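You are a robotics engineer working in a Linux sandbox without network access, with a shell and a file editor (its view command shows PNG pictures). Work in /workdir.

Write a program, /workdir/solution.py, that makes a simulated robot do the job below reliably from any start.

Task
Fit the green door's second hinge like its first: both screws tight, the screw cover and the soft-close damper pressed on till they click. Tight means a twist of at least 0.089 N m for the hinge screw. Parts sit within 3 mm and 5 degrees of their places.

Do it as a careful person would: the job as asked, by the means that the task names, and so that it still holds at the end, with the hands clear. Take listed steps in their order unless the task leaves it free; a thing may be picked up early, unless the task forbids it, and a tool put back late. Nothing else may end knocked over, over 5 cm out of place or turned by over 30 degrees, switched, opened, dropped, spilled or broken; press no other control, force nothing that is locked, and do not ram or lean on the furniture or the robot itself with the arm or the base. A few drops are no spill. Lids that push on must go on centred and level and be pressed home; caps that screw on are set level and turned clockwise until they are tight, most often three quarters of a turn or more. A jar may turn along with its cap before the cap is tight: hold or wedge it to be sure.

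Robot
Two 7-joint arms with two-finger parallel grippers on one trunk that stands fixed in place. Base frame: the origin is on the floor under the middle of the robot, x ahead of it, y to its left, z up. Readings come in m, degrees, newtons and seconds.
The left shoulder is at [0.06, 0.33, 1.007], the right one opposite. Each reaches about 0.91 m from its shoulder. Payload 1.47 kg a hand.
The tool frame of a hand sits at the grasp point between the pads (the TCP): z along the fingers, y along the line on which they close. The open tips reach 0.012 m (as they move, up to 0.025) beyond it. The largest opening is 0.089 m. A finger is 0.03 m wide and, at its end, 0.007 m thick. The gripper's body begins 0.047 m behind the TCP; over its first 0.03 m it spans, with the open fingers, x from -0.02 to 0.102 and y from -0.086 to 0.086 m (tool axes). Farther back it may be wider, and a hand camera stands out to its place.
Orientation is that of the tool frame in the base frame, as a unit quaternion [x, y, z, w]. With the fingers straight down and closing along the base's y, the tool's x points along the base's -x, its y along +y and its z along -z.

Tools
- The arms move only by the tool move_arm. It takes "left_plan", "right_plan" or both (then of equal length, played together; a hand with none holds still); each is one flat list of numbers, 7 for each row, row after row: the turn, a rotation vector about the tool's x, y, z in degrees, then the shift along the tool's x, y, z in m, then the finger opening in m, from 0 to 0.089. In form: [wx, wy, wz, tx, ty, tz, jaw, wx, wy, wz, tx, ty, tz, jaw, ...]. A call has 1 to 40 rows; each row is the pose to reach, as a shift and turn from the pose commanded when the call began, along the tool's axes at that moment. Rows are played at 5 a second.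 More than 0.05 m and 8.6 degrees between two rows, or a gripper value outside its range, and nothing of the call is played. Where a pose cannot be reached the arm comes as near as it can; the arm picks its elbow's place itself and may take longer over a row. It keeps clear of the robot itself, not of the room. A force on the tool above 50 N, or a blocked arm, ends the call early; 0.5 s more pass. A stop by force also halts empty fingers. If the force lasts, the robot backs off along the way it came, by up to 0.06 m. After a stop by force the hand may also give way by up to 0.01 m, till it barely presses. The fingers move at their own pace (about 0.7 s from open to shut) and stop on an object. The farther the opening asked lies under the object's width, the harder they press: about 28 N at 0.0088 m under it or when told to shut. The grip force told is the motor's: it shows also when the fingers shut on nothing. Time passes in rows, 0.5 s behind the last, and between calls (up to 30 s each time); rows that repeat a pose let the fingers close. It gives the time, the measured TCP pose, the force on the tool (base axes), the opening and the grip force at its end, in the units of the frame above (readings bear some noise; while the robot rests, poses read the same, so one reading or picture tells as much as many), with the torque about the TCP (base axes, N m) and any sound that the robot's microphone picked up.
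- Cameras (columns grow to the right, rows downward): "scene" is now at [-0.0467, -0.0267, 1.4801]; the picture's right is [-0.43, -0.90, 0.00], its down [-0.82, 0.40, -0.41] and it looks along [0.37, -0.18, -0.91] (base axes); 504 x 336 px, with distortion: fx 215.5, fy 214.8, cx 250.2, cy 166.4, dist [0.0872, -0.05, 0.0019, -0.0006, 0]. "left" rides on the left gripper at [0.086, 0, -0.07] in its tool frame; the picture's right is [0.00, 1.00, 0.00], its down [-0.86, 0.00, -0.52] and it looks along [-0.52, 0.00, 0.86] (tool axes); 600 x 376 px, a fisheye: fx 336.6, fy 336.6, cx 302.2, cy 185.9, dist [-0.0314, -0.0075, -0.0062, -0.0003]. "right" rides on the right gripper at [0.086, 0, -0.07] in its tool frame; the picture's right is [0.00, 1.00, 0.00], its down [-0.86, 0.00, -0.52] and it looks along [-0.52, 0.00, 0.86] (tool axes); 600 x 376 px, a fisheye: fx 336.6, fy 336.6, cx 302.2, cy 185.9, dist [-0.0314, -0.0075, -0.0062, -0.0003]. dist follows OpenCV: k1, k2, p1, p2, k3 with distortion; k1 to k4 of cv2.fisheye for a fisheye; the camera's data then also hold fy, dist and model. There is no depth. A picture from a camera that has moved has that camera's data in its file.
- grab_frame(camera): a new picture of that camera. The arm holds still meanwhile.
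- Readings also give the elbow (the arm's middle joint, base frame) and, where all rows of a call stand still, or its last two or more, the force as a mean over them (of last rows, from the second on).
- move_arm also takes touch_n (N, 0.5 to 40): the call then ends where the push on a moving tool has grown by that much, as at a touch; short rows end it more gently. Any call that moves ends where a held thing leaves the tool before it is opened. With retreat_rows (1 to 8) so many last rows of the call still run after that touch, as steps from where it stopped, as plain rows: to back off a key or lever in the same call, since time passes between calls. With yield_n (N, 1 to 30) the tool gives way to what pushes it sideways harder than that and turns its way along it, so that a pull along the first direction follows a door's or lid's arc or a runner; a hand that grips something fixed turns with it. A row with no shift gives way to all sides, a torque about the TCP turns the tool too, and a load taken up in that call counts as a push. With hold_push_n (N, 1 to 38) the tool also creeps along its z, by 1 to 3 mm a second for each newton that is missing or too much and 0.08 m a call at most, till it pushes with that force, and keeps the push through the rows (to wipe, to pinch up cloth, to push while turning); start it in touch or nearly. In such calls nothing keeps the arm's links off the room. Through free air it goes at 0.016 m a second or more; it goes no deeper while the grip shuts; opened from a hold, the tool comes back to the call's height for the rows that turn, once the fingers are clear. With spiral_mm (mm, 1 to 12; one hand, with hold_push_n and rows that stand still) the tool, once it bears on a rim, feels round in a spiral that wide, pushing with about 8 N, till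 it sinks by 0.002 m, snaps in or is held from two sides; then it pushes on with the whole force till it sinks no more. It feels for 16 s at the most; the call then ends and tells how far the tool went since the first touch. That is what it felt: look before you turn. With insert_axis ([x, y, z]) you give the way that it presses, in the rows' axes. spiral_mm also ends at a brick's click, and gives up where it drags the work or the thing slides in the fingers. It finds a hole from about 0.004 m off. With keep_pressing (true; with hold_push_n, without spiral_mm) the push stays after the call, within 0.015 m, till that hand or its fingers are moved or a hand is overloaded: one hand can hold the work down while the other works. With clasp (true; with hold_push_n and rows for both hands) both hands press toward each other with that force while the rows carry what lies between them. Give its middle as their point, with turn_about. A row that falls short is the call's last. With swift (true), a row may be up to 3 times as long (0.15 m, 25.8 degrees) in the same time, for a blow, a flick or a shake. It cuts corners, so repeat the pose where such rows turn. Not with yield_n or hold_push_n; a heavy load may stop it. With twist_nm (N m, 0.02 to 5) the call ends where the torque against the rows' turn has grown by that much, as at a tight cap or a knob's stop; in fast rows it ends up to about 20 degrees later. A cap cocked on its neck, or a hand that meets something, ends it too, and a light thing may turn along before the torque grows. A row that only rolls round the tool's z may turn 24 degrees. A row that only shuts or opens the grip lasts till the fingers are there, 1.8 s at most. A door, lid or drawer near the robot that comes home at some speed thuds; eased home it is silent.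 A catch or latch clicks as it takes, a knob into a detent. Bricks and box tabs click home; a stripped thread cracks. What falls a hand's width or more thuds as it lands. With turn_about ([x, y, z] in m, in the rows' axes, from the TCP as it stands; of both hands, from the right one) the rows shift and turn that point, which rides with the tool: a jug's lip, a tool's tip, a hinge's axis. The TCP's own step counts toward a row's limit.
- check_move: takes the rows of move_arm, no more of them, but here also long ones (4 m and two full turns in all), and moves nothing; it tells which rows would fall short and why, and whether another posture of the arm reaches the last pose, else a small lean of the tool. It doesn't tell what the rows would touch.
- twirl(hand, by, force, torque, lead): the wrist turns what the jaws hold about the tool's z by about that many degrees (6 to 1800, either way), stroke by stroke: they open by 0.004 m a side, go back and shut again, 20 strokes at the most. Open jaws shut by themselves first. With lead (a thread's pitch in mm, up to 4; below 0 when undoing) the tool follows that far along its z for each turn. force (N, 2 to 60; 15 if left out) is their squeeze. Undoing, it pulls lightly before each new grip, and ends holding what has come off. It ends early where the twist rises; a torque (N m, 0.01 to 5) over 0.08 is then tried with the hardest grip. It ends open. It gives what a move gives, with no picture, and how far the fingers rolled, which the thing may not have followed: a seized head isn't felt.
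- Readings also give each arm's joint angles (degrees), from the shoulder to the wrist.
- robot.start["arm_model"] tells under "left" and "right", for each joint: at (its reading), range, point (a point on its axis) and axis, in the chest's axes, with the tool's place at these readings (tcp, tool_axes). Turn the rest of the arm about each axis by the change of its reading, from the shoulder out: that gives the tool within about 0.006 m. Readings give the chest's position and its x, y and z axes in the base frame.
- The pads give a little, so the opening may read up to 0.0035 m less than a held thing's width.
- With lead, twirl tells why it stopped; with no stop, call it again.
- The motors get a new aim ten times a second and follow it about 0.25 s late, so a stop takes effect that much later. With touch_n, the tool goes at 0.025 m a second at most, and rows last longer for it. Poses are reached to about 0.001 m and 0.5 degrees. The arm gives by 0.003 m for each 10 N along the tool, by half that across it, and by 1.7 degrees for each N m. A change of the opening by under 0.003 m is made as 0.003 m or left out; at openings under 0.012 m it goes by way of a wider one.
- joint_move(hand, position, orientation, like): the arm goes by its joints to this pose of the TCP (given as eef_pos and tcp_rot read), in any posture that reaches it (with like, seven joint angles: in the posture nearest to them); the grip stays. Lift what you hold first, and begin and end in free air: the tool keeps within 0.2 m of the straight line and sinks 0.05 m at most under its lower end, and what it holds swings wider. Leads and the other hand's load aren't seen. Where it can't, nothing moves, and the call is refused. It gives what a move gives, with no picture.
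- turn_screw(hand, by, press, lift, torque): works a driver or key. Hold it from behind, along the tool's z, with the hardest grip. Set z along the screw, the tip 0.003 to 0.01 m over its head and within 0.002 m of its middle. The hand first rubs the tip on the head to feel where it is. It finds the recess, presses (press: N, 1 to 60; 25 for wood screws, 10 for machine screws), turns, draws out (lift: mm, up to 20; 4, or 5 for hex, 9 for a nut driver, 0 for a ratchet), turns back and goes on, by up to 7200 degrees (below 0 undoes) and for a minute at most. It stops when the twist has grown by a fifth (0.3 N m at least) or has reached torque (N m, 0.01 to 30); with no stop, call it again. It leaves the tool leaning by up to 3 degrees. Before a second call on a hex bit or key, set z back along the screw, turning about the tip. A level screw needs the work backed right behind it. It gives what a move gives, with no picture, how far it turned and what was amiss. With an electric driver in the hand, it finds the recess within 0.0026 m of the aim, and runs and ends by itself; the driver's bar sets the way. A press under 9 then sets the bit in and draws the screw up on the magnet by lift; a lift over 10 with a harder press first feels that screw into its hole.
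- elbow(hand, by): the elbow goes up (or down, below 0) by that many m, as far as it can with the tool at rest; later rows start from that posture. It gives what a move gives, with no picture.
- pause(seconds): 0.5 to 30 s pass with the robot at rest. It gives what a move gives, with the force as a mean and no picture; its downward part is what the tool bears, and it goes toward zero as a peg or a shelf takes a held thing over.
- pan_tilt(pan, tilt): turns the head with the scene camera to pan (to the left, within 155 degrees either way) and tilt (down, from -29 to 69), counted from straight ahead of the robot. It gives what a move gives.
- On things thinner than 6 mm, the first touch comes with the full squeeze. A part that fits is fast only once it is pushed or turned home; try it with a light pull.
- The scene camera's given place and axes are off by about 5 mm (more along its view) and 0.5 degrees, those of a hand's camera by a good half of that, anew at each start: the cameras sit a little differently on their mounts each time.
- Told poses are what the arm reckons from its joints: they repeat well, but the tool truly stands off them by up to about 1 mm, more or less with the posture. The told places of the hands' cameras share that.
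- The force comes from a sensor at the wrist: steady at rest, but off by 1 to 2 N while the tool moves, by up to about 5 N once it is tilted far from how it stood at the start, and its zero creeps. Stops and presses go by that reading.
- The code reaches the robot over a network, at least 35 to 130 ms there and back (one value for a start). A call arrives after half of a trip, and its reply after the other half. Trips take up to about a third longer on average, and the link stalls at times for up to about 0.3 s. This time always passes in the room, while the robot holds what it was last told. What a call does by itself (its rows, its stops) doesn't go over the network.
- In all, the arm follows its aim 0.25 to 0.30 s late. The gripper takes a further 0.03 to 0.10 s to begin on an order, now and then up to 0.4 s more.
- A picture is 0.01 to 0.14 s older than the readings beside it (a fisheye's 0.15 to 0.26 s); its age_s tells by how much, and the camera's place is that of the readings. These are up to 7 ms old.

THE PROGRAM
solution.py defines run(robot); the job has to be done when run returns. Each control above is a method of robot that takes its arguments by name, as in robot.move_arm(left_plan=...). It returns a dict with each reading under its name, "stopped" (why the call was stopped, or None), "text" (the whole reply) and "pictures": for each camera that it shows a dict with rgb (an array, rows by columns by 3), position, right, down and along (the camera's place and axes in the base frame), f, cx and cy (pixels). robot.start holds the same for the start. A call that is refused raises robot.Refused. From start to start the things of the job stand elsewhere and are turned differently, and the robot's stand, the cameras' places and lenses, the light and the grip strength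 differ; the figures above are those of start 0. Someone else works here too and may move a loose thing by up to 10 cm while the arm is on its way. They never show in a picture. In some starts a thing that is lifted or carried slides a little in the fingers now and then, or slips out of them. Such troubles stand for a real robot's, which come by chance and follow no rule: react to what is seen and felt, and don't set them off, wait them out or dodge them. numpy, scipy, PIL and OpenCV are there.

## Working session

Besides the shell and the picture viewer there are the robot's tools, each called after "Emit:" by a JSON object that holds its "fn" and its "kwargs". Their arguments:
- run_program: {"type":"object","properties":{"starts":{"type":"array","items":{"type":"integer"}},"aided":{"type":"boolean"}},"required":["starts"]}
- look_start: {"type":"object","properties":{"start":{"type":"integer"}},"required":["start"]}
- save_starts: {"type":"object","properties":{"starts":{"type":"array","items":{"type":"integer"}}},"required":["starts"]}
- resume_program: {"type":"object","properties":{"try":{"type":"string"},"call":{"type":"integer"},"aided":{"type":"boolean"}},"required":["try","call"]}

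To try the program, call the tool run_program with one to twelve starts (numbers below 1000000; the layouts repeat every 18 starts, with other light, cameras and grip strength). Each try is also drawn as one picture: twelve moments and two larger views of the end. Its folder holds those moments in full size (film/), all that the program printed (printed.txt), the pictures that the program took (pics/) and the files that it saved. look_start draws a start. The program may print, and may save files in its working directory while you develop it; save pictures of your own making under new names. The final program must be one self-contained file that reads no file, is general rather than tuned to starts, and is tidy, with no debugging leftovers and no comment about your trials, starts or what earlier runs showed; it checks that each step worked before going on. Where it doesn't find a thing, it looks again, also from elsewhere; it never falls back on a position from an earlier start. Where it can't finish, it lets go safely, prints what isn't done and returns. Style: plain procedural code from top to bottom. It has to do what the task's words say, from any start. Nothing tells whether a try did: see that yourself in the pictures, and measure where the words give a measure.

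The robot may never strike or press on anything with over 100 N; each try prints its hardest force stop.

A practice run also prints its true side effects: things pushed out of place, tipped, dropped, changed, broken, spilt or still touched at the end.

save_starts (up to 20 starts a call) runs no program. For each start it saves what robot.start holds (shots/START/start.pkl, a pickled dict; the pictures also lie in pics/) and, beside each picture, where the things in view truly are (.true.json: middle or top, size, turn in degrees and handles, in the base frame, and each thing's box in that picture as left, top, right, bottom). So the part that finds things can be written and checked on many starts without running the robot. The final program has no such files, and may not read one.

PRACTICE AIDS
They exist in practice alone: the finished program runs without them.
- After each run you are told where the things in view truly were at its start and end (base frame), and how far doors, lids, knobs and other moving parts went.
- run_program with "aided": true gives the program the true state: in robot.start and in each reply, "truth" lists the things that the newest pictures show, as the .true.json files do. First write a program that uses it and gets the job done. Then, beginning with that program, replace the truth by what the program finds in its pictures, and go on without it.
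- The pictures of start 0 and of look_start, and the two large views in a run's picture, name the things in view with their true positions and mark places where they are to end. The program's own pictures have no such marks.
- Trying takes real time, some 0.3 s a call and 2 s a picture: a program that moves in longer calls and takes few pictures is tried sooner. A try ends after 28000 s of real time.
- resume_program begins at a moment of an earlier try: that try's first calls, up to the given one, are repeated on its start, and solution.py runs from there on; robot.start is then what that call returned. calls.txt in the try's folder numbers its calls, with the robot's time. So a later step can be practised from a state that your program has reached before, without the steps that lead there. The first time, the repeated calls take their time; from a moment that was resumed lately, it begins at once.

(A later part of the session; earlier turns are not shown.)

```bash
cd /workdir && cat src/50_world.py src/60_pick.py
```

```text
# ---------------------------------------------------------------- keeping clear of things

def room_at(points, things=None, columns=True):
    """The least distance from the points to the known things. With `columns` the space under a thing counts as taken."""
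    room = 0.1
    for name, pose in (STATE["things"] if things is None else things).items():
        boxes, local = SHAPES[name]["boxes"].copy(), apply(inv(pose), points)
        if columns and pose[2, 2] > 0.7:
            boxes[:, 0, 2] = -1.0
        near = ((local > boxes[:, 0].min(0) - room) & (local < boxes[:, 1].max(0) + room)).all(1)
        room = min(room, box_distance(boxes, local[near]).min(initial=room))
    return room


def hand_points(*jaws, held=None):
    """Points over the fingers at these openings, over the gripper's body with 8 mm to spare, and over a held thing."""
    points = [box_points(box, 0.008 if k > 3 else 0.005) for jaw in jaws for k, box in enumerate(finger_boxes(jaw))]
    points += [box_points(box, 0.022) for box in grown(HAND_BODY["boxes"], 0.008)]
    if held:
        points += [apply(held[1], box_points(box, 0.008)) for box in SHAPES[held[0]]["boxes"]]
    return np.vstack(points)


def at_height(pose, height):
    return shift(z=height - pose[2, 3]) @ pose


def arrive(robot, hand, *stops, **options):
    """Moves through free air, with a second go for what a long way leaves over; anything but a clean arrival is a setback."""
    there = move(robot, hand, *stops, **options)
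    if not STATE["reading"]["stopped"] and miss(hand, stops[-1])[0] > 0.0025:
        there = move(robot, hand, stops[-1])
    if not there:
        raise Setback(f"the {hand} hand did not get there: {STATE['reading']['stopped'] or 'out of reach'}")


def cruise(robot, hand, goal):
    """Takes an empty hand up and, high above the bench, by its joints to over the goal, or as near as it reaches up there."""
    outward = (goal[:3, 3] - SHOULDER[hand]) * [1, 1, 0]
    over = shift(*unit(outward) * min(0.0, 0.55 - np.linalg.norm(outward))) @ at_height(goal, CRUISE)
    if tool_pose(hand)[2, 3] < CRUISE - 0.01:
        move(robot, hand, at_height(tool_pose(hand), CRUISE), rest=0)
    try:
        take_posture(robot, hand, over)
    except robot.Refused:
        arrive(robot, hand, over)


def travel(robot, hand, goal, jaw=None):
    """Takes the hand across to the goal at the least height that clears the things on the way."""
    if hand not in STATE["held"] and (miss(hand, goal)[0] > 0.15 or abs(swing(hand, tool_pose(hand), goal)) > 50):
        cruise(robot, hand, goal)
    start, points = tool_pose(hand), hand_points(opening(hand), jaw or opening(hand), held=STATE["held"].get(hand))
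    needed = np.clip(max(room_at(apply(start, points)), room_at(apply(goal, points))) - 0.002, 0.003, 0.012)
    for height in np.arange(goal[2, 3], 1.2, 0.012):
        over = [at_height(start, height), at_height(goal, height)]
        way = between(hand, *over, stride=0.02) + between(hand, start, over[0], 0.02) * int(height < start[2, 3])
        if all(room_at(apply(pose, points)) > needed for pose in way):
            break
    if height > start[2, 3] + 0.001 and jaw is not None:
        arrive(robot, hand, over[0])
    stops = [over[0]] * int(abs(height - start[2, 3]) > 0.001) + [over[1]] * int(height > goal[2, 3])
    arrive(robot, hand, *stops, goal, jaw=jaw, rest=2)


def park(robot, hand):
    """Takes an empty hand up and out to the side."""
    side = np.sign(SHOULDER[hand][1])
    place = upright((0.38, side * 0.56, CRUISE), side * 35)
    if tilt_of(tool_pose(hand)) > 45:
        move(robot, hand, tool_pose(hand) @ shift(z=-0.17))
    if miss(hand, place)[0] > 0.02:
        cruise(robot, hand, place)


def give_way_to(robot, hand):
    park(robot, HANDS[1 - HANDS.index(hand)])


def strain(hand, tool):
    """A cost for how awkward a tool pose is for an arm; infinite where it is out of its easy range."""
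    outward = unit((tool[:3, 3] - SHOULDER[hand]) * [1, 1, 0])
    wrist = apply(tool, [0, 0, -0.247]) - 0.076 * outward - SHOULDER[hand]
    span, twist, lean = np.linalg.norm(wrist), abs(twist_of(hand, tool)), np.degrees(np.arcsin(tool[:3, 2] @ outward))
    if not 0.13 < span < 0.625 or twist > 158 or lean > 20 or tilt_of(tool) > 30:
        return np.inf
    return (twist / 130) ** 4 + (span / 0.56) ** 8 + (0.17 / span) ** 6 + (tilt_of(tool) / 20) ** 2


# ---------------------------------------------------------------- finding the things

# Stops for pictures (hand, x, y, facing): in the base frame, from the driver, and from the door's bore.
HIGH_LOOKS = (("left", 0.40, 0.16, 0), ("left", 0.40, 0.0, -90),
              ("right", 0.40, -0.26, 0), ("right", 0.40, -0.06, 90), ("right", 0.34, -0.18, 155))
DRIVER_LOOKS = (("right", -0.10, 0.04, 150), ("right", -0.02, 0.09, 90), ("right", -0.03, 0.0, 0))
LOW_LOOKS = (("right", -0.11, -0.13, 155), ("right", -0.11, 0.10, 180), ("left", -0.11, -0.06, 180), ("left", -0.11, 0.20, -165))
FURTHER_LOOKS = (("right", -0.10, -0.21, 20), ("right", -0.07, -0.05, 90), ("right", -0.07, 0.06, 0), ("right", 0.04, 0.03, 120),
                 ("left", -0.06, 0.10, -90), ("left", -0.07, 0.26, 0), ("left", -0.08, 0.30, 90), ("left", 0.04, 0.12, -120))


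def look_round(robot, looks, origin, height):
    """Takes a picture from each stop (hand, x, y, facing) that is clear and can be reached."""
    views = []
    for hand, x, y, facing in looks:
        stop = upright((origin[0] + x, origin[1] + y, height), facing)
        while room_at(apply(stop, hand_points(OPEN))) < 0.015:
            stop = shift(z=0.02) @ stop
        give_way_to(robot, hand)
        try:
            travel(robot, hand, stop, OPEN)
        except Setback as setback:
            print(setback)
        views.append(look(robot, hand))
    return views


def bench_area():
    x, y = STATE["things"]["door"][:2, 3]
    return x - 0.203, x + 0.18, y - 0.266, y + 0.38


def set_door(door):
    STATE["things"].update({"door": door, "fittings": door, "keep off": door})
    STATE["bench"] = door[2, 3] - 0.022


def colour_share(views, points, channel):
    """For each point, the share of the views that show it strongly red (0), green (1) or blue (2)."""
    votes, seen = np.zeros(points.shape[:-1]), np.full(points.shape[:-1], 0.5)
    for view in views:
        pixels = project(view, points)
        colour = sample(view["tone"], pixels)
        votes += inside_picture(view, pixels) & (colour[..., channel] > 1.3 * np.delete(colour, channel, -1).max(-1) + 8)
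        seen += inside_picture(view, pixels)
    return votes / seen


def find_driver(robot, views):
    """Finds the blue driver in these views, looks at it from nearer by and measures it and its block."""
    things, bench = STATE["things"], STATE["bench"]
    things.pop("driver", None), things.pop("tool block", None)
    grids = np.array([level_grid((0.25, 0.7, -0.48, 0.45), 0.004, bench + height) for height in (0.13, 0.16, 0.19, 0.215)])
    blue = cv2.GaussianBlur(colour_share(views, grids, 2).mean(0), (0, 0), 3)
    spot = grids[0].reshape(-1, 3)[blue.argmax()]
    views = views + look_round(robot, DRIVER_LOOKS, spot, CRUISE)
    guesses = search(DRIVER, [shift(z=bench + 0.006)], views, around(spot, 0.03), 0.001, range(-45, 45, 5), 3)
    driver, share = best_fit(DRIVER, views, [guess @ turn("z", a) for guess in guesses for a in (0, 90)], (2, 2, 1, 0.7, 0.7, 6))
    if share > SURE:
        ends = apply(driver, [[[side * x, 0, 0.105] for x in (0.022, 0.025, 0.028)] for side in (-1, 1)])
        things["driver"] = driver @ turn("z", 180 * colour_share(views, ends, 0).mean(1).argmax())
        guesses = [shift(*driver[:2, 3], bench + 0.07) @ turn("z", heading(driver[:3, 0]) + a) for a in (0, -7, 7, -14, 14)]
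        things["tool block"] = best_fit(TOOL_BLOCK, views, guesses, (1, 1, 0.5, 0.2, 0.2, 4))[0]
        print("driver", round(share, 2), colour_share(views, ends, 0).mean(1), show(things["driver"]), show(things["tool block"]))


def lies_on_door(pose):
    local = apply(inv(STATE["things"]["door"]), pose[:3, 3])
    return local[2] > -0.004 and (local[:2] > DOOR["boxes"][0, 0, :2]).all() and (local[:2] < DOOR["boxes"][0, 1, :2]).all()


def see_loose(name, view):
    """Measures a loose part again, where it was or nearby. Returns its pose and how sure that is."""
    start = STATE["things"][name]
    area = np.array(around(start[:3, 3], 0.03 if name in SCREWS else 0.085))
    area[0] = max(area[0], min(bench_area()[0], start[0, 3] - 0.01))
    floor = STATE["things"]["door"][2, 3] if lies_on_door(start) else STATE["bench"]
    fits = [best_lie(name, [view], [start]), locate(name, [view], area, floor)]
    return max(fits, key=lambda fit: fit[1] - 0.1 * (fits[0][1] > SURE and apart(fit[0], start) > 0.015))


def find_screw(views, floor):
    """The surest screw that lies on a level and is not yet known, as (pose, share)."""
    fits = [locate(SCREWS[0], views, around(spot, 0.015), floor) for spot in specks(views, bench_area(), floor + 0.003)
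            if floor == STATE["bench"] or lies_on_door(shift(*spot))]
    along = [[-0.003, 0, 0], [0.004, 0, 0], [0.011, 0, 0]]
    return max((fit for fit in fits if room_at(apply(fit[0], along), columns=False) > 0.001), key=lambda fit: fit[1], default=(None, 0.0))


def likely_poses(name):
    """Where a part may be without lying flat: as it was last known, or loosely in its place."""
    door = STATE["things"]["door"]
    poses = [STATE["things"][name]] if name in STATE["things"] else []
    if name in SCREWS:
        return poses + [shift(z=0.009) @ door @ hole for hole, other in zip(HOLES, SCREWS) if other not in STATE["fitted"]]
    if name in SEATS and (name == "hinge" or "hinge" in STATE["fitted"]):
        return poses + [shift(z=lift) @ door @ SEATS[name] for lift in (0.0, 0.003, 0.008)]
    return poses


def find_parts(robot, names, views=()):
    """Searches the bench, then the door's face, for these things; with more and more views where some are missing."""
    things, views, hints = STATE["things"], list(views), {name: likely_poses(name) for name in names}
    for name in names:
        things.pop(name, None)
    for looks, height in (((), 0), (LOW_LOOKS, 0.92), (FURTHER_LOOKS, 0.90), (FURTHER_LOOKS, 1.0)):
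        views += look_round(robot, looks, things["door"][:2, 3], height)
        for floor in (STATE["bench"], things["door"][2, 3], None) if views else ():
            for name in [name for name in names if name not in things]:
                if floor is None:
                    pose, share = best_lie(name, views, hints[name])
                else:
                    pose, share = find_screw(views, floor) if name in SCREWS else locate(name, views, bench_area(), floor)
                print("found", name, floor, round(share, 2), pose is not None and show(pose))
                if share > SURE and (floor in (STATE["bench"], None) or lies_on_door(pose)):
                    things[name] = pose
        if all(name in things for name in names):
            return
    raise Setback("not to be seen: " + ", ".join(name for name in names if name not in things))


def survey(robot):
    """Finds the door, the driver and all parts, and calibrates the hands' cameras on the way."""
    for hand in HANDS:
        park(robot, hand)
    views = []
    for aside in (0.0, -0.1, 0.1):
        views += look_round(robot, HIGH_LOOKS, (0.0, aside), CRUISE)
        calibrate(views, None, (20, 14, 10, 7, 4, 2))
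        guess = search(DOOR, [shift(z=0.762)], views, (0.2, 0.8, -0.45, 0.45), 0.002, range(-40, 41, 2), 1)[0]
        door = calibrate(views, guess, (10, 7, 5, 3, 2, 1.5))
        if fit_pose(DOOR, views, door, [1] * 6, (1.5,))[1] > 0.5:
            set_door(door)
            find_driver(robot, views)
        if "driver" in STATE["things"]:
            views += look_round(robot, LOW_LOOKS, door[:2, 3], 0.92)
            set_door(calibrate(views, door, (4, 3, 2, 1.5, 1.5)))
            return find_parts(robot, ("rack", "cup block") + LOOSE_PARTS, views)
    raise Setback("the door or the driver is not to be seen")


# ---------------------------------------------------------------- picking parts up and laying them down

def pinch(tips, spin, lean, width, roll=0):
    """A tool pose in a part's axes: the middle of the finger tips at `tips` (mm), closed on this width (mm)."""
    return (shift(*np.multiply(tips, MM)) @ turn("z", spin) @ FLIP @ turn("y", lean) @ turn("x", roll)
            @ shift(z=-tip_reach(width * MM) - (0.016 * np.sin(np.radians(abs(lean))) if tips[2] < 3 else 0)))


def grips(name):
    """The ways to take a part: (tool pose in its axes, width in mm, cost, whether the part can be fitted from it)."""
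    if name == "hinge":
        return [(pinch((x, 0, z), spin, lean, 16, roll), 16, abs(x + 40) / 15 + abs(z - 6) / 6 + spin / 200 + abs(roll) / 3, True)
                for x in (-40, -48, -57) for z in (6, 10.5) for spin in (0, 180) for lean in (0, 9, -9, 18, -18) for roll in (0, 7, -7)]
    if name == "damper":
        return ([(pinch((x, 0, z), spin, lean, 21.2), 21.2, abs(x) / 8 + (z - 8) / 8 + spin / 400 + abs(lean) / 15, True)
                 for x in (0, -7, 7) for z in (8, 13) for spin in (0, 180) for lean in (0, 12, -12, 22, -22)]
                + [(pinch((6.5, y, 8), spin, lean, 43.3), 43.3, 1 + abs(y) / 10, False)
                   for y in (0, -10, 10) for spin in (90, -90) for lean in (0, 15, -15)])
    if name == "cover":
        return ([(pinch((x, 0, 2), spin, 0, 61.4), 61.4, abs(x) / 6, True) for x in (0, -4, 4, -8, 8) for spin in (0, 180)]
                + [(pinch((0, y, 2), spin, lean, 16.2, roll), 16.2, abs(y) / 25 + abs(roll) / 3, False)
                   for y in (0, -12, 12, -24, 24, -34, 34) for spin in (90, -90) for lean in (0, 12, -12) for roll in (0, 7, -7)])
    level = turn("y", -12.5)
    return ([(level @ pinch((x, 0, abs(roll) / 5 - 4.1), spin, 0, 5, roll), 4.6 if x > 15 else 9, abs(x - 21) / 30 + abs(roll) / 4,
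              (x, spin, roll) == (21, 180, 0)) for x in (21, 9, 2, -5, -12) for spin in (0, 180) for roll in (0, 7, -7) if x < 15 or not roll]
            + [(level @ pinch((4, 0, abs(roll) / 5 - 4.1), spin, 0, 16, roll) @ shift(x * MM), 16.5, 3 + abs(x) / 10 + abs(roll) / 4 + 2 * (spin % 90 > 0), False)
               for x in (0, -6, 6, -11, 11) for spin in range(0, 360, 18) if spin % 180 for roll in (0, 7, -7)])


def seats_of(name):
    """The poses in which a part is to end; the cover may face either way."""
    if name in SCREWS:
        return []
    seat = STATE["things"]["door"] @ SEATS[name]
    return [seat, seat @ turn("z", 180)] if name == "cover" else [seat]


def grip_options(name, pose, things):
    """The better grips that the hands can take on a part lying so among these things, the best first."""
    ways, options = [], []
    for grip, width, cost, fits in grips(name):
        for hand in HANDS:
            then = min((strain(hand, seat @ grip) for seat in seats_of(name)), default=0.0 if hand == "left" else np.inf)
            final = fits and then < np.inf
            ways.append({"cost": cost + strain(hand, pose @ grip) + (then if final else 8.0), "hand": hand, "grip": grip,
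                         "tool": pose @ grip, "width": width * MM, "final": final})
    for way in sorted(ways, key=lambda way: way["cost"]):
        if way["cost"] >= min((option["cost"] + 1.5 for option in options), default=np.inf):
            break
        for play in (0.0094, 0.005) if name in SCREWS else (0.014, 0.007):
            jaw = max(way["width"] + play, 0.0125)
            points = apply(way["tool"], hand_points(jaw, way["width"]))
            room = room_at(points, things)
            if room > 0.001 and points[:, 2].min() > STATE["bench"] + (-0.001 if name in SCREWS else 0.001):
                options.append({**way, "cost": way["cost"] + 0.004 / room + 0.004 / play, "jaw": jaw})
    return sorted(options, key=lambda option: option["cost"])


def others_than(*names):
    return {other: pose for other, pose in STATE["things"].items() if other not in names}


def choose_grip(name, before=None):
    """The best grip on a part as it lies now; the one chosen before is kept unless another is clearly better."""
    options = grip_options(name, STATE["things"][name], others_than(name))
    if not options:
        raise Setback(f"there is no room to take the {name}")
    same = [option for option in options if before and option["hand"] == before["hand"]
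            and angle_of(inv(option["tool"]) @ before["tool"]) < 30 and option["cost"] < options[0]["cost"] + 1.5]
    return (same or options)[0]


def approach(robot, name):
    """Brings a hand to just above a part, looking at the part on the way. Returns the grip to take."""
    things, choice, confirmed = STATE["things"], None, False
    for _ in range(4):
        choice = choose_grip(name, choice)
        hand = choice["hand"]
        give_way_to(robot, hand)
        for lift in (0.075, 0.03):
            travel(robot, hand, shift(z=lift) @ choice["tool"], choice["jaw"])
            known, (pose, share) = things[name], see_loose(name, look(robot, hand))
            print(name, "seen", round(share, 2), show(pose))
            if share > SURE or (share > 0.2 and apart(pose, known) < 0.002):
                things[name] = pose
            elif not confirmed:
                # Either it is gone or this view of it is poor: views from elsewhere settle that.
                find_parts(robot, [name])
                confirmed = apart(things[name], known) < 0.003
                break
            before, choice = choice, choose_grip(name, choice)
            if choice["hand"] != hand or angle_of(inv(choice["tool"]) @ before["tool"]) > 30:
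                break
        else:
            return choice
    raise Setback(f"the {name} cannot be found steadily")


def feel_down(robot, hand, goal, touch, beyond=0.002, stride=0.004):
    """Goes down to a little beyond the goal or to the first touch. Returns how high above the goal the hand ends."""
    for _ in range(2):
        height = tool_pose(hand)[2, 3]
        move(robot, hand, shift(z=-beyond) @ goal, stride=stride, touch_n=touch)
        left = tool_pose(hand)[2, 3] - goal[2, 3]
        if left < 0.001 or height - tool_pose(hand)[2, 3] < 0.001:
            break
    return left


def grasp(robot, hand, name, grip, width, slack=0.0025):
    """Shuts the fingers on a part, which turns it square to the pads. Where they do not meet its width they open again."""
    jaw = STATE["jaw"][hand]
    if not max(width - slack, 0.003) < set_jaw(robot, hand, 0.0) < width + 0.0025:
        set_jaw(robot, hand, jaw)
        raise Setback(f"the fingers did not get the {name}")
    across, pads = grip[:3, np.abs(grip[1, :3]).argmax()], shift(z=0.02)
    squared = frame(rotation=Rotation.align_vectors([[0, np.sign(across[1]), 0]], [across])[0].as_matrix())
    STATE["things"].pop(name, None)
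    STATE["held"][hand], STATE["width"][hand] = (name, pads @ squared @ inv(pads) @ grip), opening(hand)


def take(robot, name):
    """Picks a part up. Returns the grip."""
    choice = approach(robot, name)
    hand, tool = choice["hand"], choice["tool"]
    arrive(robot, hand, shift(z=0.02) @ tool, jaw=choice["jaw"])
    if feel_down(robot, hand, tool, 2.5, 0.003 if name in SCREWS else 0.0) > 0.002:
        raise Setback(f"the fingers met something on their way to the {name}")
    grasp(robot, hand, name, inv(choice["grip"]), choice["width"], 0.015 if name in SCREWS else 0.0025)
    arrive(robot, hand, shift(z=0.012) @ tool_pose(hand))
    return choice


def let_go(robot, hand, play=0.012, lift=0.035):
    """Opens a little and lifts the hand off what it held."""
    name, grip = STATE["held"].pop(hand)
    pose = tool_pose(hand) @ grip
    set_jaw(robot, hand, opening(hand) + play)
    STATE["things"][name] = pose
    arrive(robot, hand, shift(z=lift) @ tool_pose(hand))


def with_hinge_fitted(things):
    """The things as they will stand once the hinge is in its bore."""
    return {**things, "hinge": STATE["things"]["door"]}


def open_spots(hand):
    """Spots on the bench in front of the door, the most open first."""
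    door, here = STATE["things"]["door"], tool_pose(hand)[:3, 3]
    crowd = [STATE["things"], with_hinge_fitted(STATE["things"])]
    spots = [apply(door, [x, y, -0.02]) for x in np.arange(-0.15, -0.06, 0.015) for y in np.arange(-0.14, 0.3, 0.015)]
    return sorted(spots, key=lambda spot: 0.03 * np.linalg.norm(spot - here) - min(0.06, *(room_at(spot[None], things) for things in crowd)))


def lay_down(robot, hand):
    """Lays the held part in an open spot, turned so that it is easy to take for fitting."""
    name, grip = STATE["held"][hand]
    later = STATE["things"] if name == "hinge" else with_hinge_fitted(STATE["things"])
    rest = resting_poses(name, STATE["bench"])[0]
    centre = shift(*-apply(rest, SHAPES[name]["boxes"].mean((0, 1))) * [1, 1, 0])
    points = hand_points(opening(hand) + 0.012, held=(name, grip))
    for spot in open_spots(hand)[:24]:
        poses = [shift(*spot[:2]) @ turn("z", degrees) @ centre @ rest for degrees in range(0, 360, 30)]
        rated = [(strain(hand, pose @ inv(grip)) + options[0]["cost"], k) for k, pose in enumerate(poses)
                 if strain(hand, pose @ inv(grip)) < np.inf and room_at(apply(pose @ inv(grip), points)) > 0.005
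                 for options in [grip_options(name, pose, later)] if options and options[0]["final"]]
        if rated:
            tool = poses[min(rated)[1]] @ inv(grip)
            break
    else:
        spot = open_spots(hand)[0]
        tool = upright((*spot[:2], 1.0), heading(spot - SHOULDER[hand]))
    tool = shift(z=STATE["bench"] - apply(tool, points)[:, 2].min()) @ tool
    travel(robot, hand, shift(z=0.016) @ tool)
    feel_down(robot, hand, tool, 2.5, 0.003, 0.002)
    let_go(robot, hand)


def loose_parts():
    return [name for name in LOOSE_PARTS if name not in STATE["fitted"]]


def make_room(robot, name):
    """Where no grip on a part is free, moves the loose part away that is in the way."""
    things = STATE["things"]
    if not grip_options(name, things[name], others_than(name)):
        for other in [other for other in loose_parts() if other != name]:
            if grip_options(name, things[name], others_than(name, other)) and grip_options(other, things[other], others_than(other)):
                return lay_down(robot, take(robot, other)["hand"])


def fetch(robot, name):
    """Picks a part up with a grip from which it can be fitted, laying it elsewhere first if need be. Returns the hand."""
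    for _ in range(3):
        make_room(robot, name)
        choice = take(robot, name)
        if choice["final"]:
            return choice["hand"]
        lay_down(robot, choice["hand"])
    raise Setback(f"the {name} cannot be taken the right way")
```

```bash
cd /workdir && cat src/70_steps.py src/90_run.py
```

```text
# ---------------------------------------------------------------- bringing a held part to its seat

# Sideways offsets (mm) at which a part is tried where it does not go in at once.
PECKS = [(0, 0)] + [(radius * np.cos(np.radians(a)), radius * np.sin(np.radians(a)))
                    for radius, angles in ((0.7, (180, 300, 60, 240, 0, 120)), (1.4, (90, 270, 210, 30, 330, 150))) for a in angles]


def see_held(view):
    """Measures how the held part sits in the fingers, also where it has slid or turned between them."""
    hand = view["hand"]
    name, grip = STATE["held"][hand]
    across, pads = np.abs(grip[1, :3]), shift(z=0.015)
    pose, share = fit_pose(SHAPES[name], [view], view["tool"] @ grip, np.r_[1.2 - 0.5 * across, 0.4 + 0.3 * across])
    if share < 0.6:
        guesses = [view["tool"] @ pads @ shift(x * MM, 0, z * MM) @ turn("y", degrees) @ inv(pads) @ grip
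                   for x in (0, -3, 3, -6, 6) for z in (0, -3, 3, 6) for degrees in (0, -8, 8, -16, 16)]
        slid = best_fit(SHAPES[name], [view], guesses, np.r_[1.5 - 0.8 * across, 0.5 + 2.5 * across])
        print("   slid?", round(share, 2), round(slid[1], 2), show(inv(view["tool"] @ grip) @ slid[0]))
        if slid[1] > share + 0.18:
            pose, share = slid
    print("held", name, round(share, 2), show(inv(view["tool"] @ grip) @ pose))
    if share < LIKELY:
        raise Setback(f"the {name} does not sit right in the fingers")
    STATE["held"][hand] = (name, inv(view["tool"]) @ pose)
    view["held"] = [STATE["held"][hand]]


def see_fixed(name, view):
    """Measures the door, the driver's block or the seated hinge again, as this hand's camera sees it from here.
    Until a screw is tight, the weight of the hinge's arm may tip it in its bore."""
    known, rim = STATE["things"][name], shift(x=-0.018)
    loose = name == "hinge" and not STATE["tight"]
    guesses = [known @ rim @ turn("y", -degrees) @ inv(rim) for degrees in ((0, 2, 4, 6) if loose else (0,))]
    pose, share = best_fit(SHAPES[name], [view], guesses, (1.5, 1.5, 0.4, 0.05, 1.0 if loose else 0.05, 0.7))
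    print("fixed", name, round(share, 2), show(inv(known) @ pose))
    if share < LIKELY:
        raise Setback(f"the {name} is not where it should be")
    return pose


def tool_for(hand, pose):
    """The tool pose that puts the held part at this pose."""
    return pose @ inv(STATE["held"][hand][1])


def hover(robot, hand, seat, work, back, up):
    """Shows the held part and the work to the hand's camera in one picture. Returns the seat as it is seen there."""
    tool = tool_for(hand, seat)
    travel(robot, hand, shift(*(-back * unit(tool[:3, 0] * [1, 1, 0]) + [0, 0, up])) @ tool)
    view = look(robot, hand)
    see_held(view)
    return see_fixed(work, view) @ inv(STATE["things"][work]) @ seat


def peck(robot, hand, seat, clear, entered, touch, stride=0.004):
    """Lowers the held part from `clear` above its seat until it gets within `entered` of it, trying beside where it does not."""
    for x, y in PECKS:
        goal = shift(x * MM, y * MM) @ tool_for(hand, seat)
        arrive(robot, hand, shift(z=clear) @ goal, rest=2)
        left = feel_down(robot, hand, goal, touch, stride=stride)
        print("peck", x, y, round(left * 1000, 1), show(inv(seat) @ tool_pose(hand) @ STATE["held"][hand][1]))
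        if left < entered:
            return
        arrive(robot, hand, at_height(tool_pose(hand), goal[2, 3] + clear))
    raise Setback(f"the {STATE['held'][hand][0]} does not go in")


# ---------------------------------------------------------------- the hinge

def clear_hinge_place(robot):
    """Moves the parts away that the fitted hinge would put out of reach."""
    for name in LOOSE_PARTS[1:]:
        now, later = (grip_options(name, STATE["things"][name], things)
                      for things in (others_than(name), with_hinge_fitted(others_than(name))))
        if now and (not later or later[0]["cost"] > now[0]["cost"] + 2):
            lay_down(robot, take(robot, name)["hand"])


def seat_hinge(robot):
    things, hand = STATE["things"], fetch(robot, "hinge")
    seat = hover(robot, hand, things["door"], "door", 0.03, 0.035)
    peck(robot, hand, seat, 0.016, 0.005, 2.5)
    let_go(robot, hand)
    things["hinge"] = seat
    error = inv(seat) @ see_fixed("hinge", look(robot, hand))
    if np.linalg.norm(error[:2, 3]) > 0.002 or error[2, 3] > 0.003 or abs(heading(error[:3, 0])) > 2:
        raise Setback("the hinge does not sit right in its bore")
    things["hinge"] = things["door"]
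    STATE["fitted"].add("hinge")


# ---------------------------------------------------------------- starting the screws by hand

HEAD_GRIP = shift(z=tip_reach(0.009) - 0.0015) @ turn("y", -90)


def stood_up(screw, facing):
    """A screw at the same place with its point straight down, turned as a hand with this facing holds it."""
    return upright(screw[:3, 3], facing) @ turn("y", -90)


def take_by_head(robot, name, screw, facing, screens):
    """The right hand takes a screw that stands head up, as deep as there is room for the fingers."""
    screw = stood_up(screw, facing)
    travel(robot, "right", shift(z=0.02) @ screw @ inv(HEAD_GRIP), 0.0125)
    view = {**look(robot, "right"), "screens": screens}
    guesses = [screw @ shift(0, y * MM, z * MM) for y in (0, -1.5, 1.5) for z in (0, -1.5, 1.5)]
    seen, share = best_fit(SCREW, [view], guesses, (0.5, 1.5, 1.5, 0.01, 1, 1), (3, 2, 1.5, 1))
    print("offered", round(share, 2), show(inv(screw) @ seen))
    if share < LIKELY:
        raise Setback(f"the head of the {name} is not to be seen")
    goal = stood_up(seen, facing) @ inv(HEAD_GRIP)
    arrive(robot, "right", shift(z=0.007) @ goal, rest=2)
    move(robot, "right", goal, stride=0.001, touch_n=1.5)
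    if STATE["reading"]["stopped"]:
        goal = at_height(goal, tool_pose("right")[2, 3] + 0.0008)
        arrive(robot, "right", shift(z=0.003) @ goal, goal, stride=0.002, rest=2)
    grasp(robot, "right", name, HEAD_GRIP, 0.009)


def hand_over(robot):
    """Over the bench between the two hinges, the left hand tilts its screw head up, and the right hand takes it over."""
    place = upright(apply(STATE["things"]["door"], [-0.08, 0.08, 0.108]), -95)
    travel(robot, "left", place)
    arrive(robot, "left", place @ turn("y", 77.5), rest=2)
    see_held(look(robot, "left"))
    name, grip = STATE["held"]["left"]
    screw = tool_pose("left") @ grip
    level = Rotation.align_vectors([[0, 0, -1.0]], [screw[:3, 0]])[0].as_matrix()
    arrive(robot, "left", tool_for("left", frame(screw[:3, 3], level @ screw[:3, :3])))
    take_by_head(robot, name, tool_pose("left") @ grip, facing_of(place), [(finger_boxes(opening("left")), tool_pose("left"))])
    del STATE["held"]["left"]
    set_jaw(robot, "left", 0.02)
    arrive(robot, "right", shift(z=0.02) @ tool_pose("right"))
    park(robot, "left")


def is_fast(robot):
    """Takes the started screw by its head again and pulls lightly."""
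    set_jaw(robot, "right", 0.0)
    before, start = STATE["reading"]["right_force"][2], STATE["aim"]["right"]
    pull = before - play(robot, "right", [shift(z=0.0018) @ start] * 3)["right_force"][2]
    print("pull", pull)
    play(robot, "right", [start] * 2)
    return pull > 1.8


def start_screw(robot, k):
    """Stands a screw in its hole and gives it the first turns with the fingers."""
    things, name = STATE["things"], SCREWS[k]
    hole = things["hinge"] @ HOLES[k]
    if things[name][2, 0] < -0.8:
        give_way_to(robot, "right")
        take_by_head(robot, name, things[name], 100, [])
        arrive(robot, "right", shift(z=0.012) @ tool_pose("right"))
    else:
        fetch(robot, name)
        hand_over(robot)
    for _ in range(3):
        seat = hover(robot, "right", stood_up(shift(z=0.012) @ hole, 100), "hinge", 0.0, 0.012)
        seat = stood_up(shift(*apply(seat, [0.012, 0, 0]) + [0, 0, 0.012]), 100)
        point = apply(STATE["held"]["right"][1], [0.012, 0, 0])
        STATE["held"]["right"] = (name, shift(*point) @ turn("y", -90) @ shift(x=-0.012))
        # The flange beside the hole is touched first, to know what depth counts as in the hole.
        flange = shift(*things["hinge"][:3, 1] * (0.006, -0.006)[k]) @ tool_for("right", seat)
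        arrive(robot, "right", shift(z=0.004) @ flange)
        level = feel_down(robot, "right", flange, 1.5, 0.003, 0.001)
        print("flange", level)
        arrive(robot, "right", shift(z=level + 0.003) @ flange)
        peck(robot, "right", shift(z=level - 0.003) @ seat, 0.0055, 0.0017, 1.5, 0.001)
        play(robot, "right", [STATE["aim"]["right"]] * 10, hold_push_n=3)
        note(robot.twirl(hand="right", by=540, lead=1.8, force=15), "right")
        if is_fast(robot):
            STATE["held"]["right"] = (name, shift(z=point[2] - 0.012) @ turn("y", -90))
            STATE["fitted"].add(name)
            return let_go(robot, "right")
    raise Setback(f"the {name} does not take")


# ---------------------------------------------------------------- the driver

TIGHT = 0.089


def take_driver(robot):
    things, grip = STATE["things"], shift(z=0.18) @ FLIP
    give_way_to(robot, "right")
    travel(robot, "right", things["driver"] @ shift(z=0.09) @ grip, 0.07)
    view, turns = look(robot, "right"), (0, 12, -12)
    pose, share = best_fit(DRIVER, [view], [things["driver"] @ turn("z", a) for a in turns], (1, 1, 0.3, 0.6, 0.6, 3))
    print("driver", share, show(pose))
    if share < SURE:
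        del things["driver"]
        raise Setback("the driver is not where it was")
    arrive(robot, "right", shift(z=0.075) @ pose @ grip)
    if feel_down(robot, "right", pose @ grip, 4, 0.0) > 0.003:
        raise Setback("the fingers met something on their way to the driver")
    grasp(robot, "right", "driver", grip, 0.042)
    arrive(robot, "right", STATE["aim"]["right"] @ shift(z=-0.08), stride=0.01)


def twist_held(robot, idle):
    """With the bit in the recess, turns the wrist on a little. Returns the twist that the screw withstands."""
    start = STATE["aim"]["right"]
    for degrees in (3, 6, 9, 12, 15):
        twist = play(robot, "right", [start @ turn("z", degrees)] * 4, hold_push_n=3)["right_wrist_torque"][2] - idle
        if twist > TIGHT + 0.03:
            break
    play(robot, "right", [start] * 2)
    return twist


def tighten(robot, k):
    """Drives a started screw home with the electric driver and measures its twist."""
    things, name = STATE["things"], SCREWS[k]
    if "right" not in STATE["held"]:
        take_driver(robot)
    for x, y in PECKS[:6]:
        head = shift(*things[name][:3, 3] + [2 * x * MM, 2 * y * MM, 0.004]) @ turn("z", 0)
        travel(robot, "right", tool_for("right", shift(z=0.025) @ head))
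        see_held(look(robot, "right"))
        arrive(robot, "right", tool_for("right", shift(z=0.005) @ head), rest=2)
        idle = STATE["reading"]["right_wrist_torque"][2]
        note(robot.turn_screw(hand="right", by=3600, press=20, lift=4), "right")
        check_hold("right")
        tip = (tool_pose("right") @ STATE["held"]["right"][1])[2, 3]
        things[name] = at_height(things[name], min(things[name][2, 3], tip))
        print("tip", tip - things["door"][2, 3], STATE["reading"]["stopped"], T(robot, "hinge screw"))
        tight = tip < things["door"][2, 3] + 0.0045 and twist_held(robot, idle) > TIGHT
        arrive(robot, "right", shift(z=0.025) @ STATE["aim"]["right"], stride=0.01)
        if tight:
            return STATE["tight"].add(name)
    raise Setback(f"the {name} does not get tight")


def put_driver_back(robot):
    if "right" in STATE["held"]:
        seat = hover(robot, "right", STATE["things"]["tool block"] @ shift(z=-0.064), "tool block", 0.015, 0.08)
        peck(robot, "right", seat, 0.07, 0.004, 4)
        let_go(robot, "right", 0.028, 0.09)


# ---------------------------------------------------------------- the cover and the damper

def clicks(robot, hand, forces):
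    """Presses down harder and harder until something has clicked."""
    for force in forces:
        if "snap" not in STATE["heard"] and "click" not in STATE["heard"]:
            play(robot, hand, [STATE["aim"][hand]] * 8, hold_push_n=force)
    return "snap" in STATE["heard"] or "click" in STATE["heard"]


def press_with_tips(robot, hand, name, seat):
    """Presses on a part from above with the shut fingers. Tells whether it clicked."""
    top = upright(apply(seat, [0, 0, SHAPES[name]["boxes"][0, 1, 2] + tip_reach(0.0)]), facing_of(tool_pose(hand)))
    set_jaw(robot, hand, 0.0)
    arrive(robot, hand, shift(z=0.012) @ top)
    feel_down(robot, hand, top, 2.5, stride=0.002)
    clicked = clicks(robot, hand, (12, 22, 32))
    arrive(robot, hand, shift(z=0.03) @ top, stride=0.01)
    return clicked


def press_on(robot, name):
    """Sets the cover or the damper on the hinge, feels it into place and presses until it clicks."""
    hand = fetch(robot, name)
    place = min(seats_of(name), key=lambda seat: strain(hand, tool_for(hand, seat)))
    for x in (0, -1.2, 1.2, 0):
        seat = hover(robot, hand, place, "hinge", 0.02, 0.03)
        goal, STATE["heard"] = tool_for(hand, seat @ shift(x=x * MM)), ""
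        arrive(robot, hand, shift(z=0.015) @ goal, rest=2)
        if feel_down(robot, hand, goal, 2.5, stride=0.002) > 0.0028:
            print("first touch", tool_pose(hand)[2, 3] - goal[2, 3])
            play(robot, hand, [STATE["aim"][hand]] * 5, hold_push_n=10, spiral_mm=3, insert_axis=(-goal[2, :3]).tolist())
        print("rests", tool_pose(hand)[2, 3] - goal[2, 3])
        if tool_pose(hand)[2, 3] < goal[2, 3] + 0.0036:
            clicked = clicks(robot, hand, (10, 16, 22))
            let_go(robot, hand)
            if clicked or press_with_tips(robot, hand, name, seat):
                STATE["things"][name] = place
                return STATE["fitted"].add(name)
            break
        arrive(robot, hand, shift(z=0.02) @ goal, stride=0.005)
    raise Setback(f"the {name} does not click")


def look_over(robot):
    """Looks from two sides whether the hinge, the cover and the damper sit in their places."""
    things = STATE["things"]
    views = look_round(robot, (("right", -0.03, -0.02, 60), ("right", -0.06, 0.0, -10)), things["door"][:2, 3], 0.87)
    for name in SEATS:
        pose, share = fit_pose(SHAPES[name], views, things[name], (1.5, 1.5, 1.5, 1, 1, 2))
        error = inv(things[name]) @ pose
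        print("final", name, round(share, 2), show(error))
        if share < LIKELY or np.linalg.norm(error[:3, 3]) > 0.003 or angle_of(error) > 5:
            raise Setback(f"the {name} is not seen in its place")


# ---------------------------------------------------------------- the job

STEPS = [("find the things", survey),
         ("clear the hinge's place", clear_hinge_place),
         ("seat the hinge", seat_hinge),
         ("start the first screw", lambda robot: start_screw(robot, 0)),
         ("start the second screw", lambda robot: start_screw(robot, 1)),
         ("tighten the first screw", lambda robot: tighten(robot, 0)),
         ("tighten the second screw", lambda robot: tighten(robot, 1)),
         ("put the driver back", put_driver_back),
         ("press the cover on", lambda robot: press_on(robot, "cover")),
         ("press the damper on", lambda robot: press_on(robot, "damper")),
         ("look the hinge over", look_over)]


def free_hands(robot):
    """Lays down what the hands still hold and takes them out of the way."""
    for hand in ("right", "left"):
        if hand in STATE["held"] and opening(hand) < 0.0015:
            del STATE["held"][hand]
        if hand in STATE["held"]:
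            STATE["width"][hand] = opening(hand)
        else:
            park(robot, hand)
    for hand, (name, _) in list(STATE["held"].items()):
        if name == "driver":
            put_driver_back(robot)
        else:
            lay_down(robot, hand)
        park(robot, hand)


def recover(robot):
    """After a setback: empties the hands and finds out anew where the loose things are."""
    note(robot.pause(seconds=1.0), *HANDS)
    free_hands(robot)
    if "tool block" in STATE["things"]:
        if "driver" not in STATE["things"]:
            find_driver(robot, look_round(robot, HIGH_LOOKS, (0.0, 0.0), CRUISE))
        if loose_parts():
            find_parts(robot, loose_parts())


def work(robot, steps):
    """Does the steps in their order, each with several goes. Returns the titles of those that are not done."""
    for index, (title, step) in enumerate(steps):
        for go in range(8):
            try:
                if go:
                    recover(robot)
                step(robot)
                break
            except (Setback, robot.Refused) as trouble:
                say(f"{title}: {trouble}")
        else:
            return [title for title, _ in steps[index:]]
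    return []


def run(robot):
    STATE.update({"jaw": dict.fromkeys(HANDS, OPEN), "mount": dict.fromkeys(HANDS, NOMINAL_MOUNT), "aim": {}, "heard": "",
                  "things": {}, "held": {}, "width": {}, "fitted": set(), "tight": set()})
    note(robot.start, *HANDS)
    undone = work(robot, STEPS)
    undone += work(robot, [("take the hands away", free_hands)])
    say("Not done: " + "; ".join(undone) if undone else "Done: the hinge is fitted.")
```

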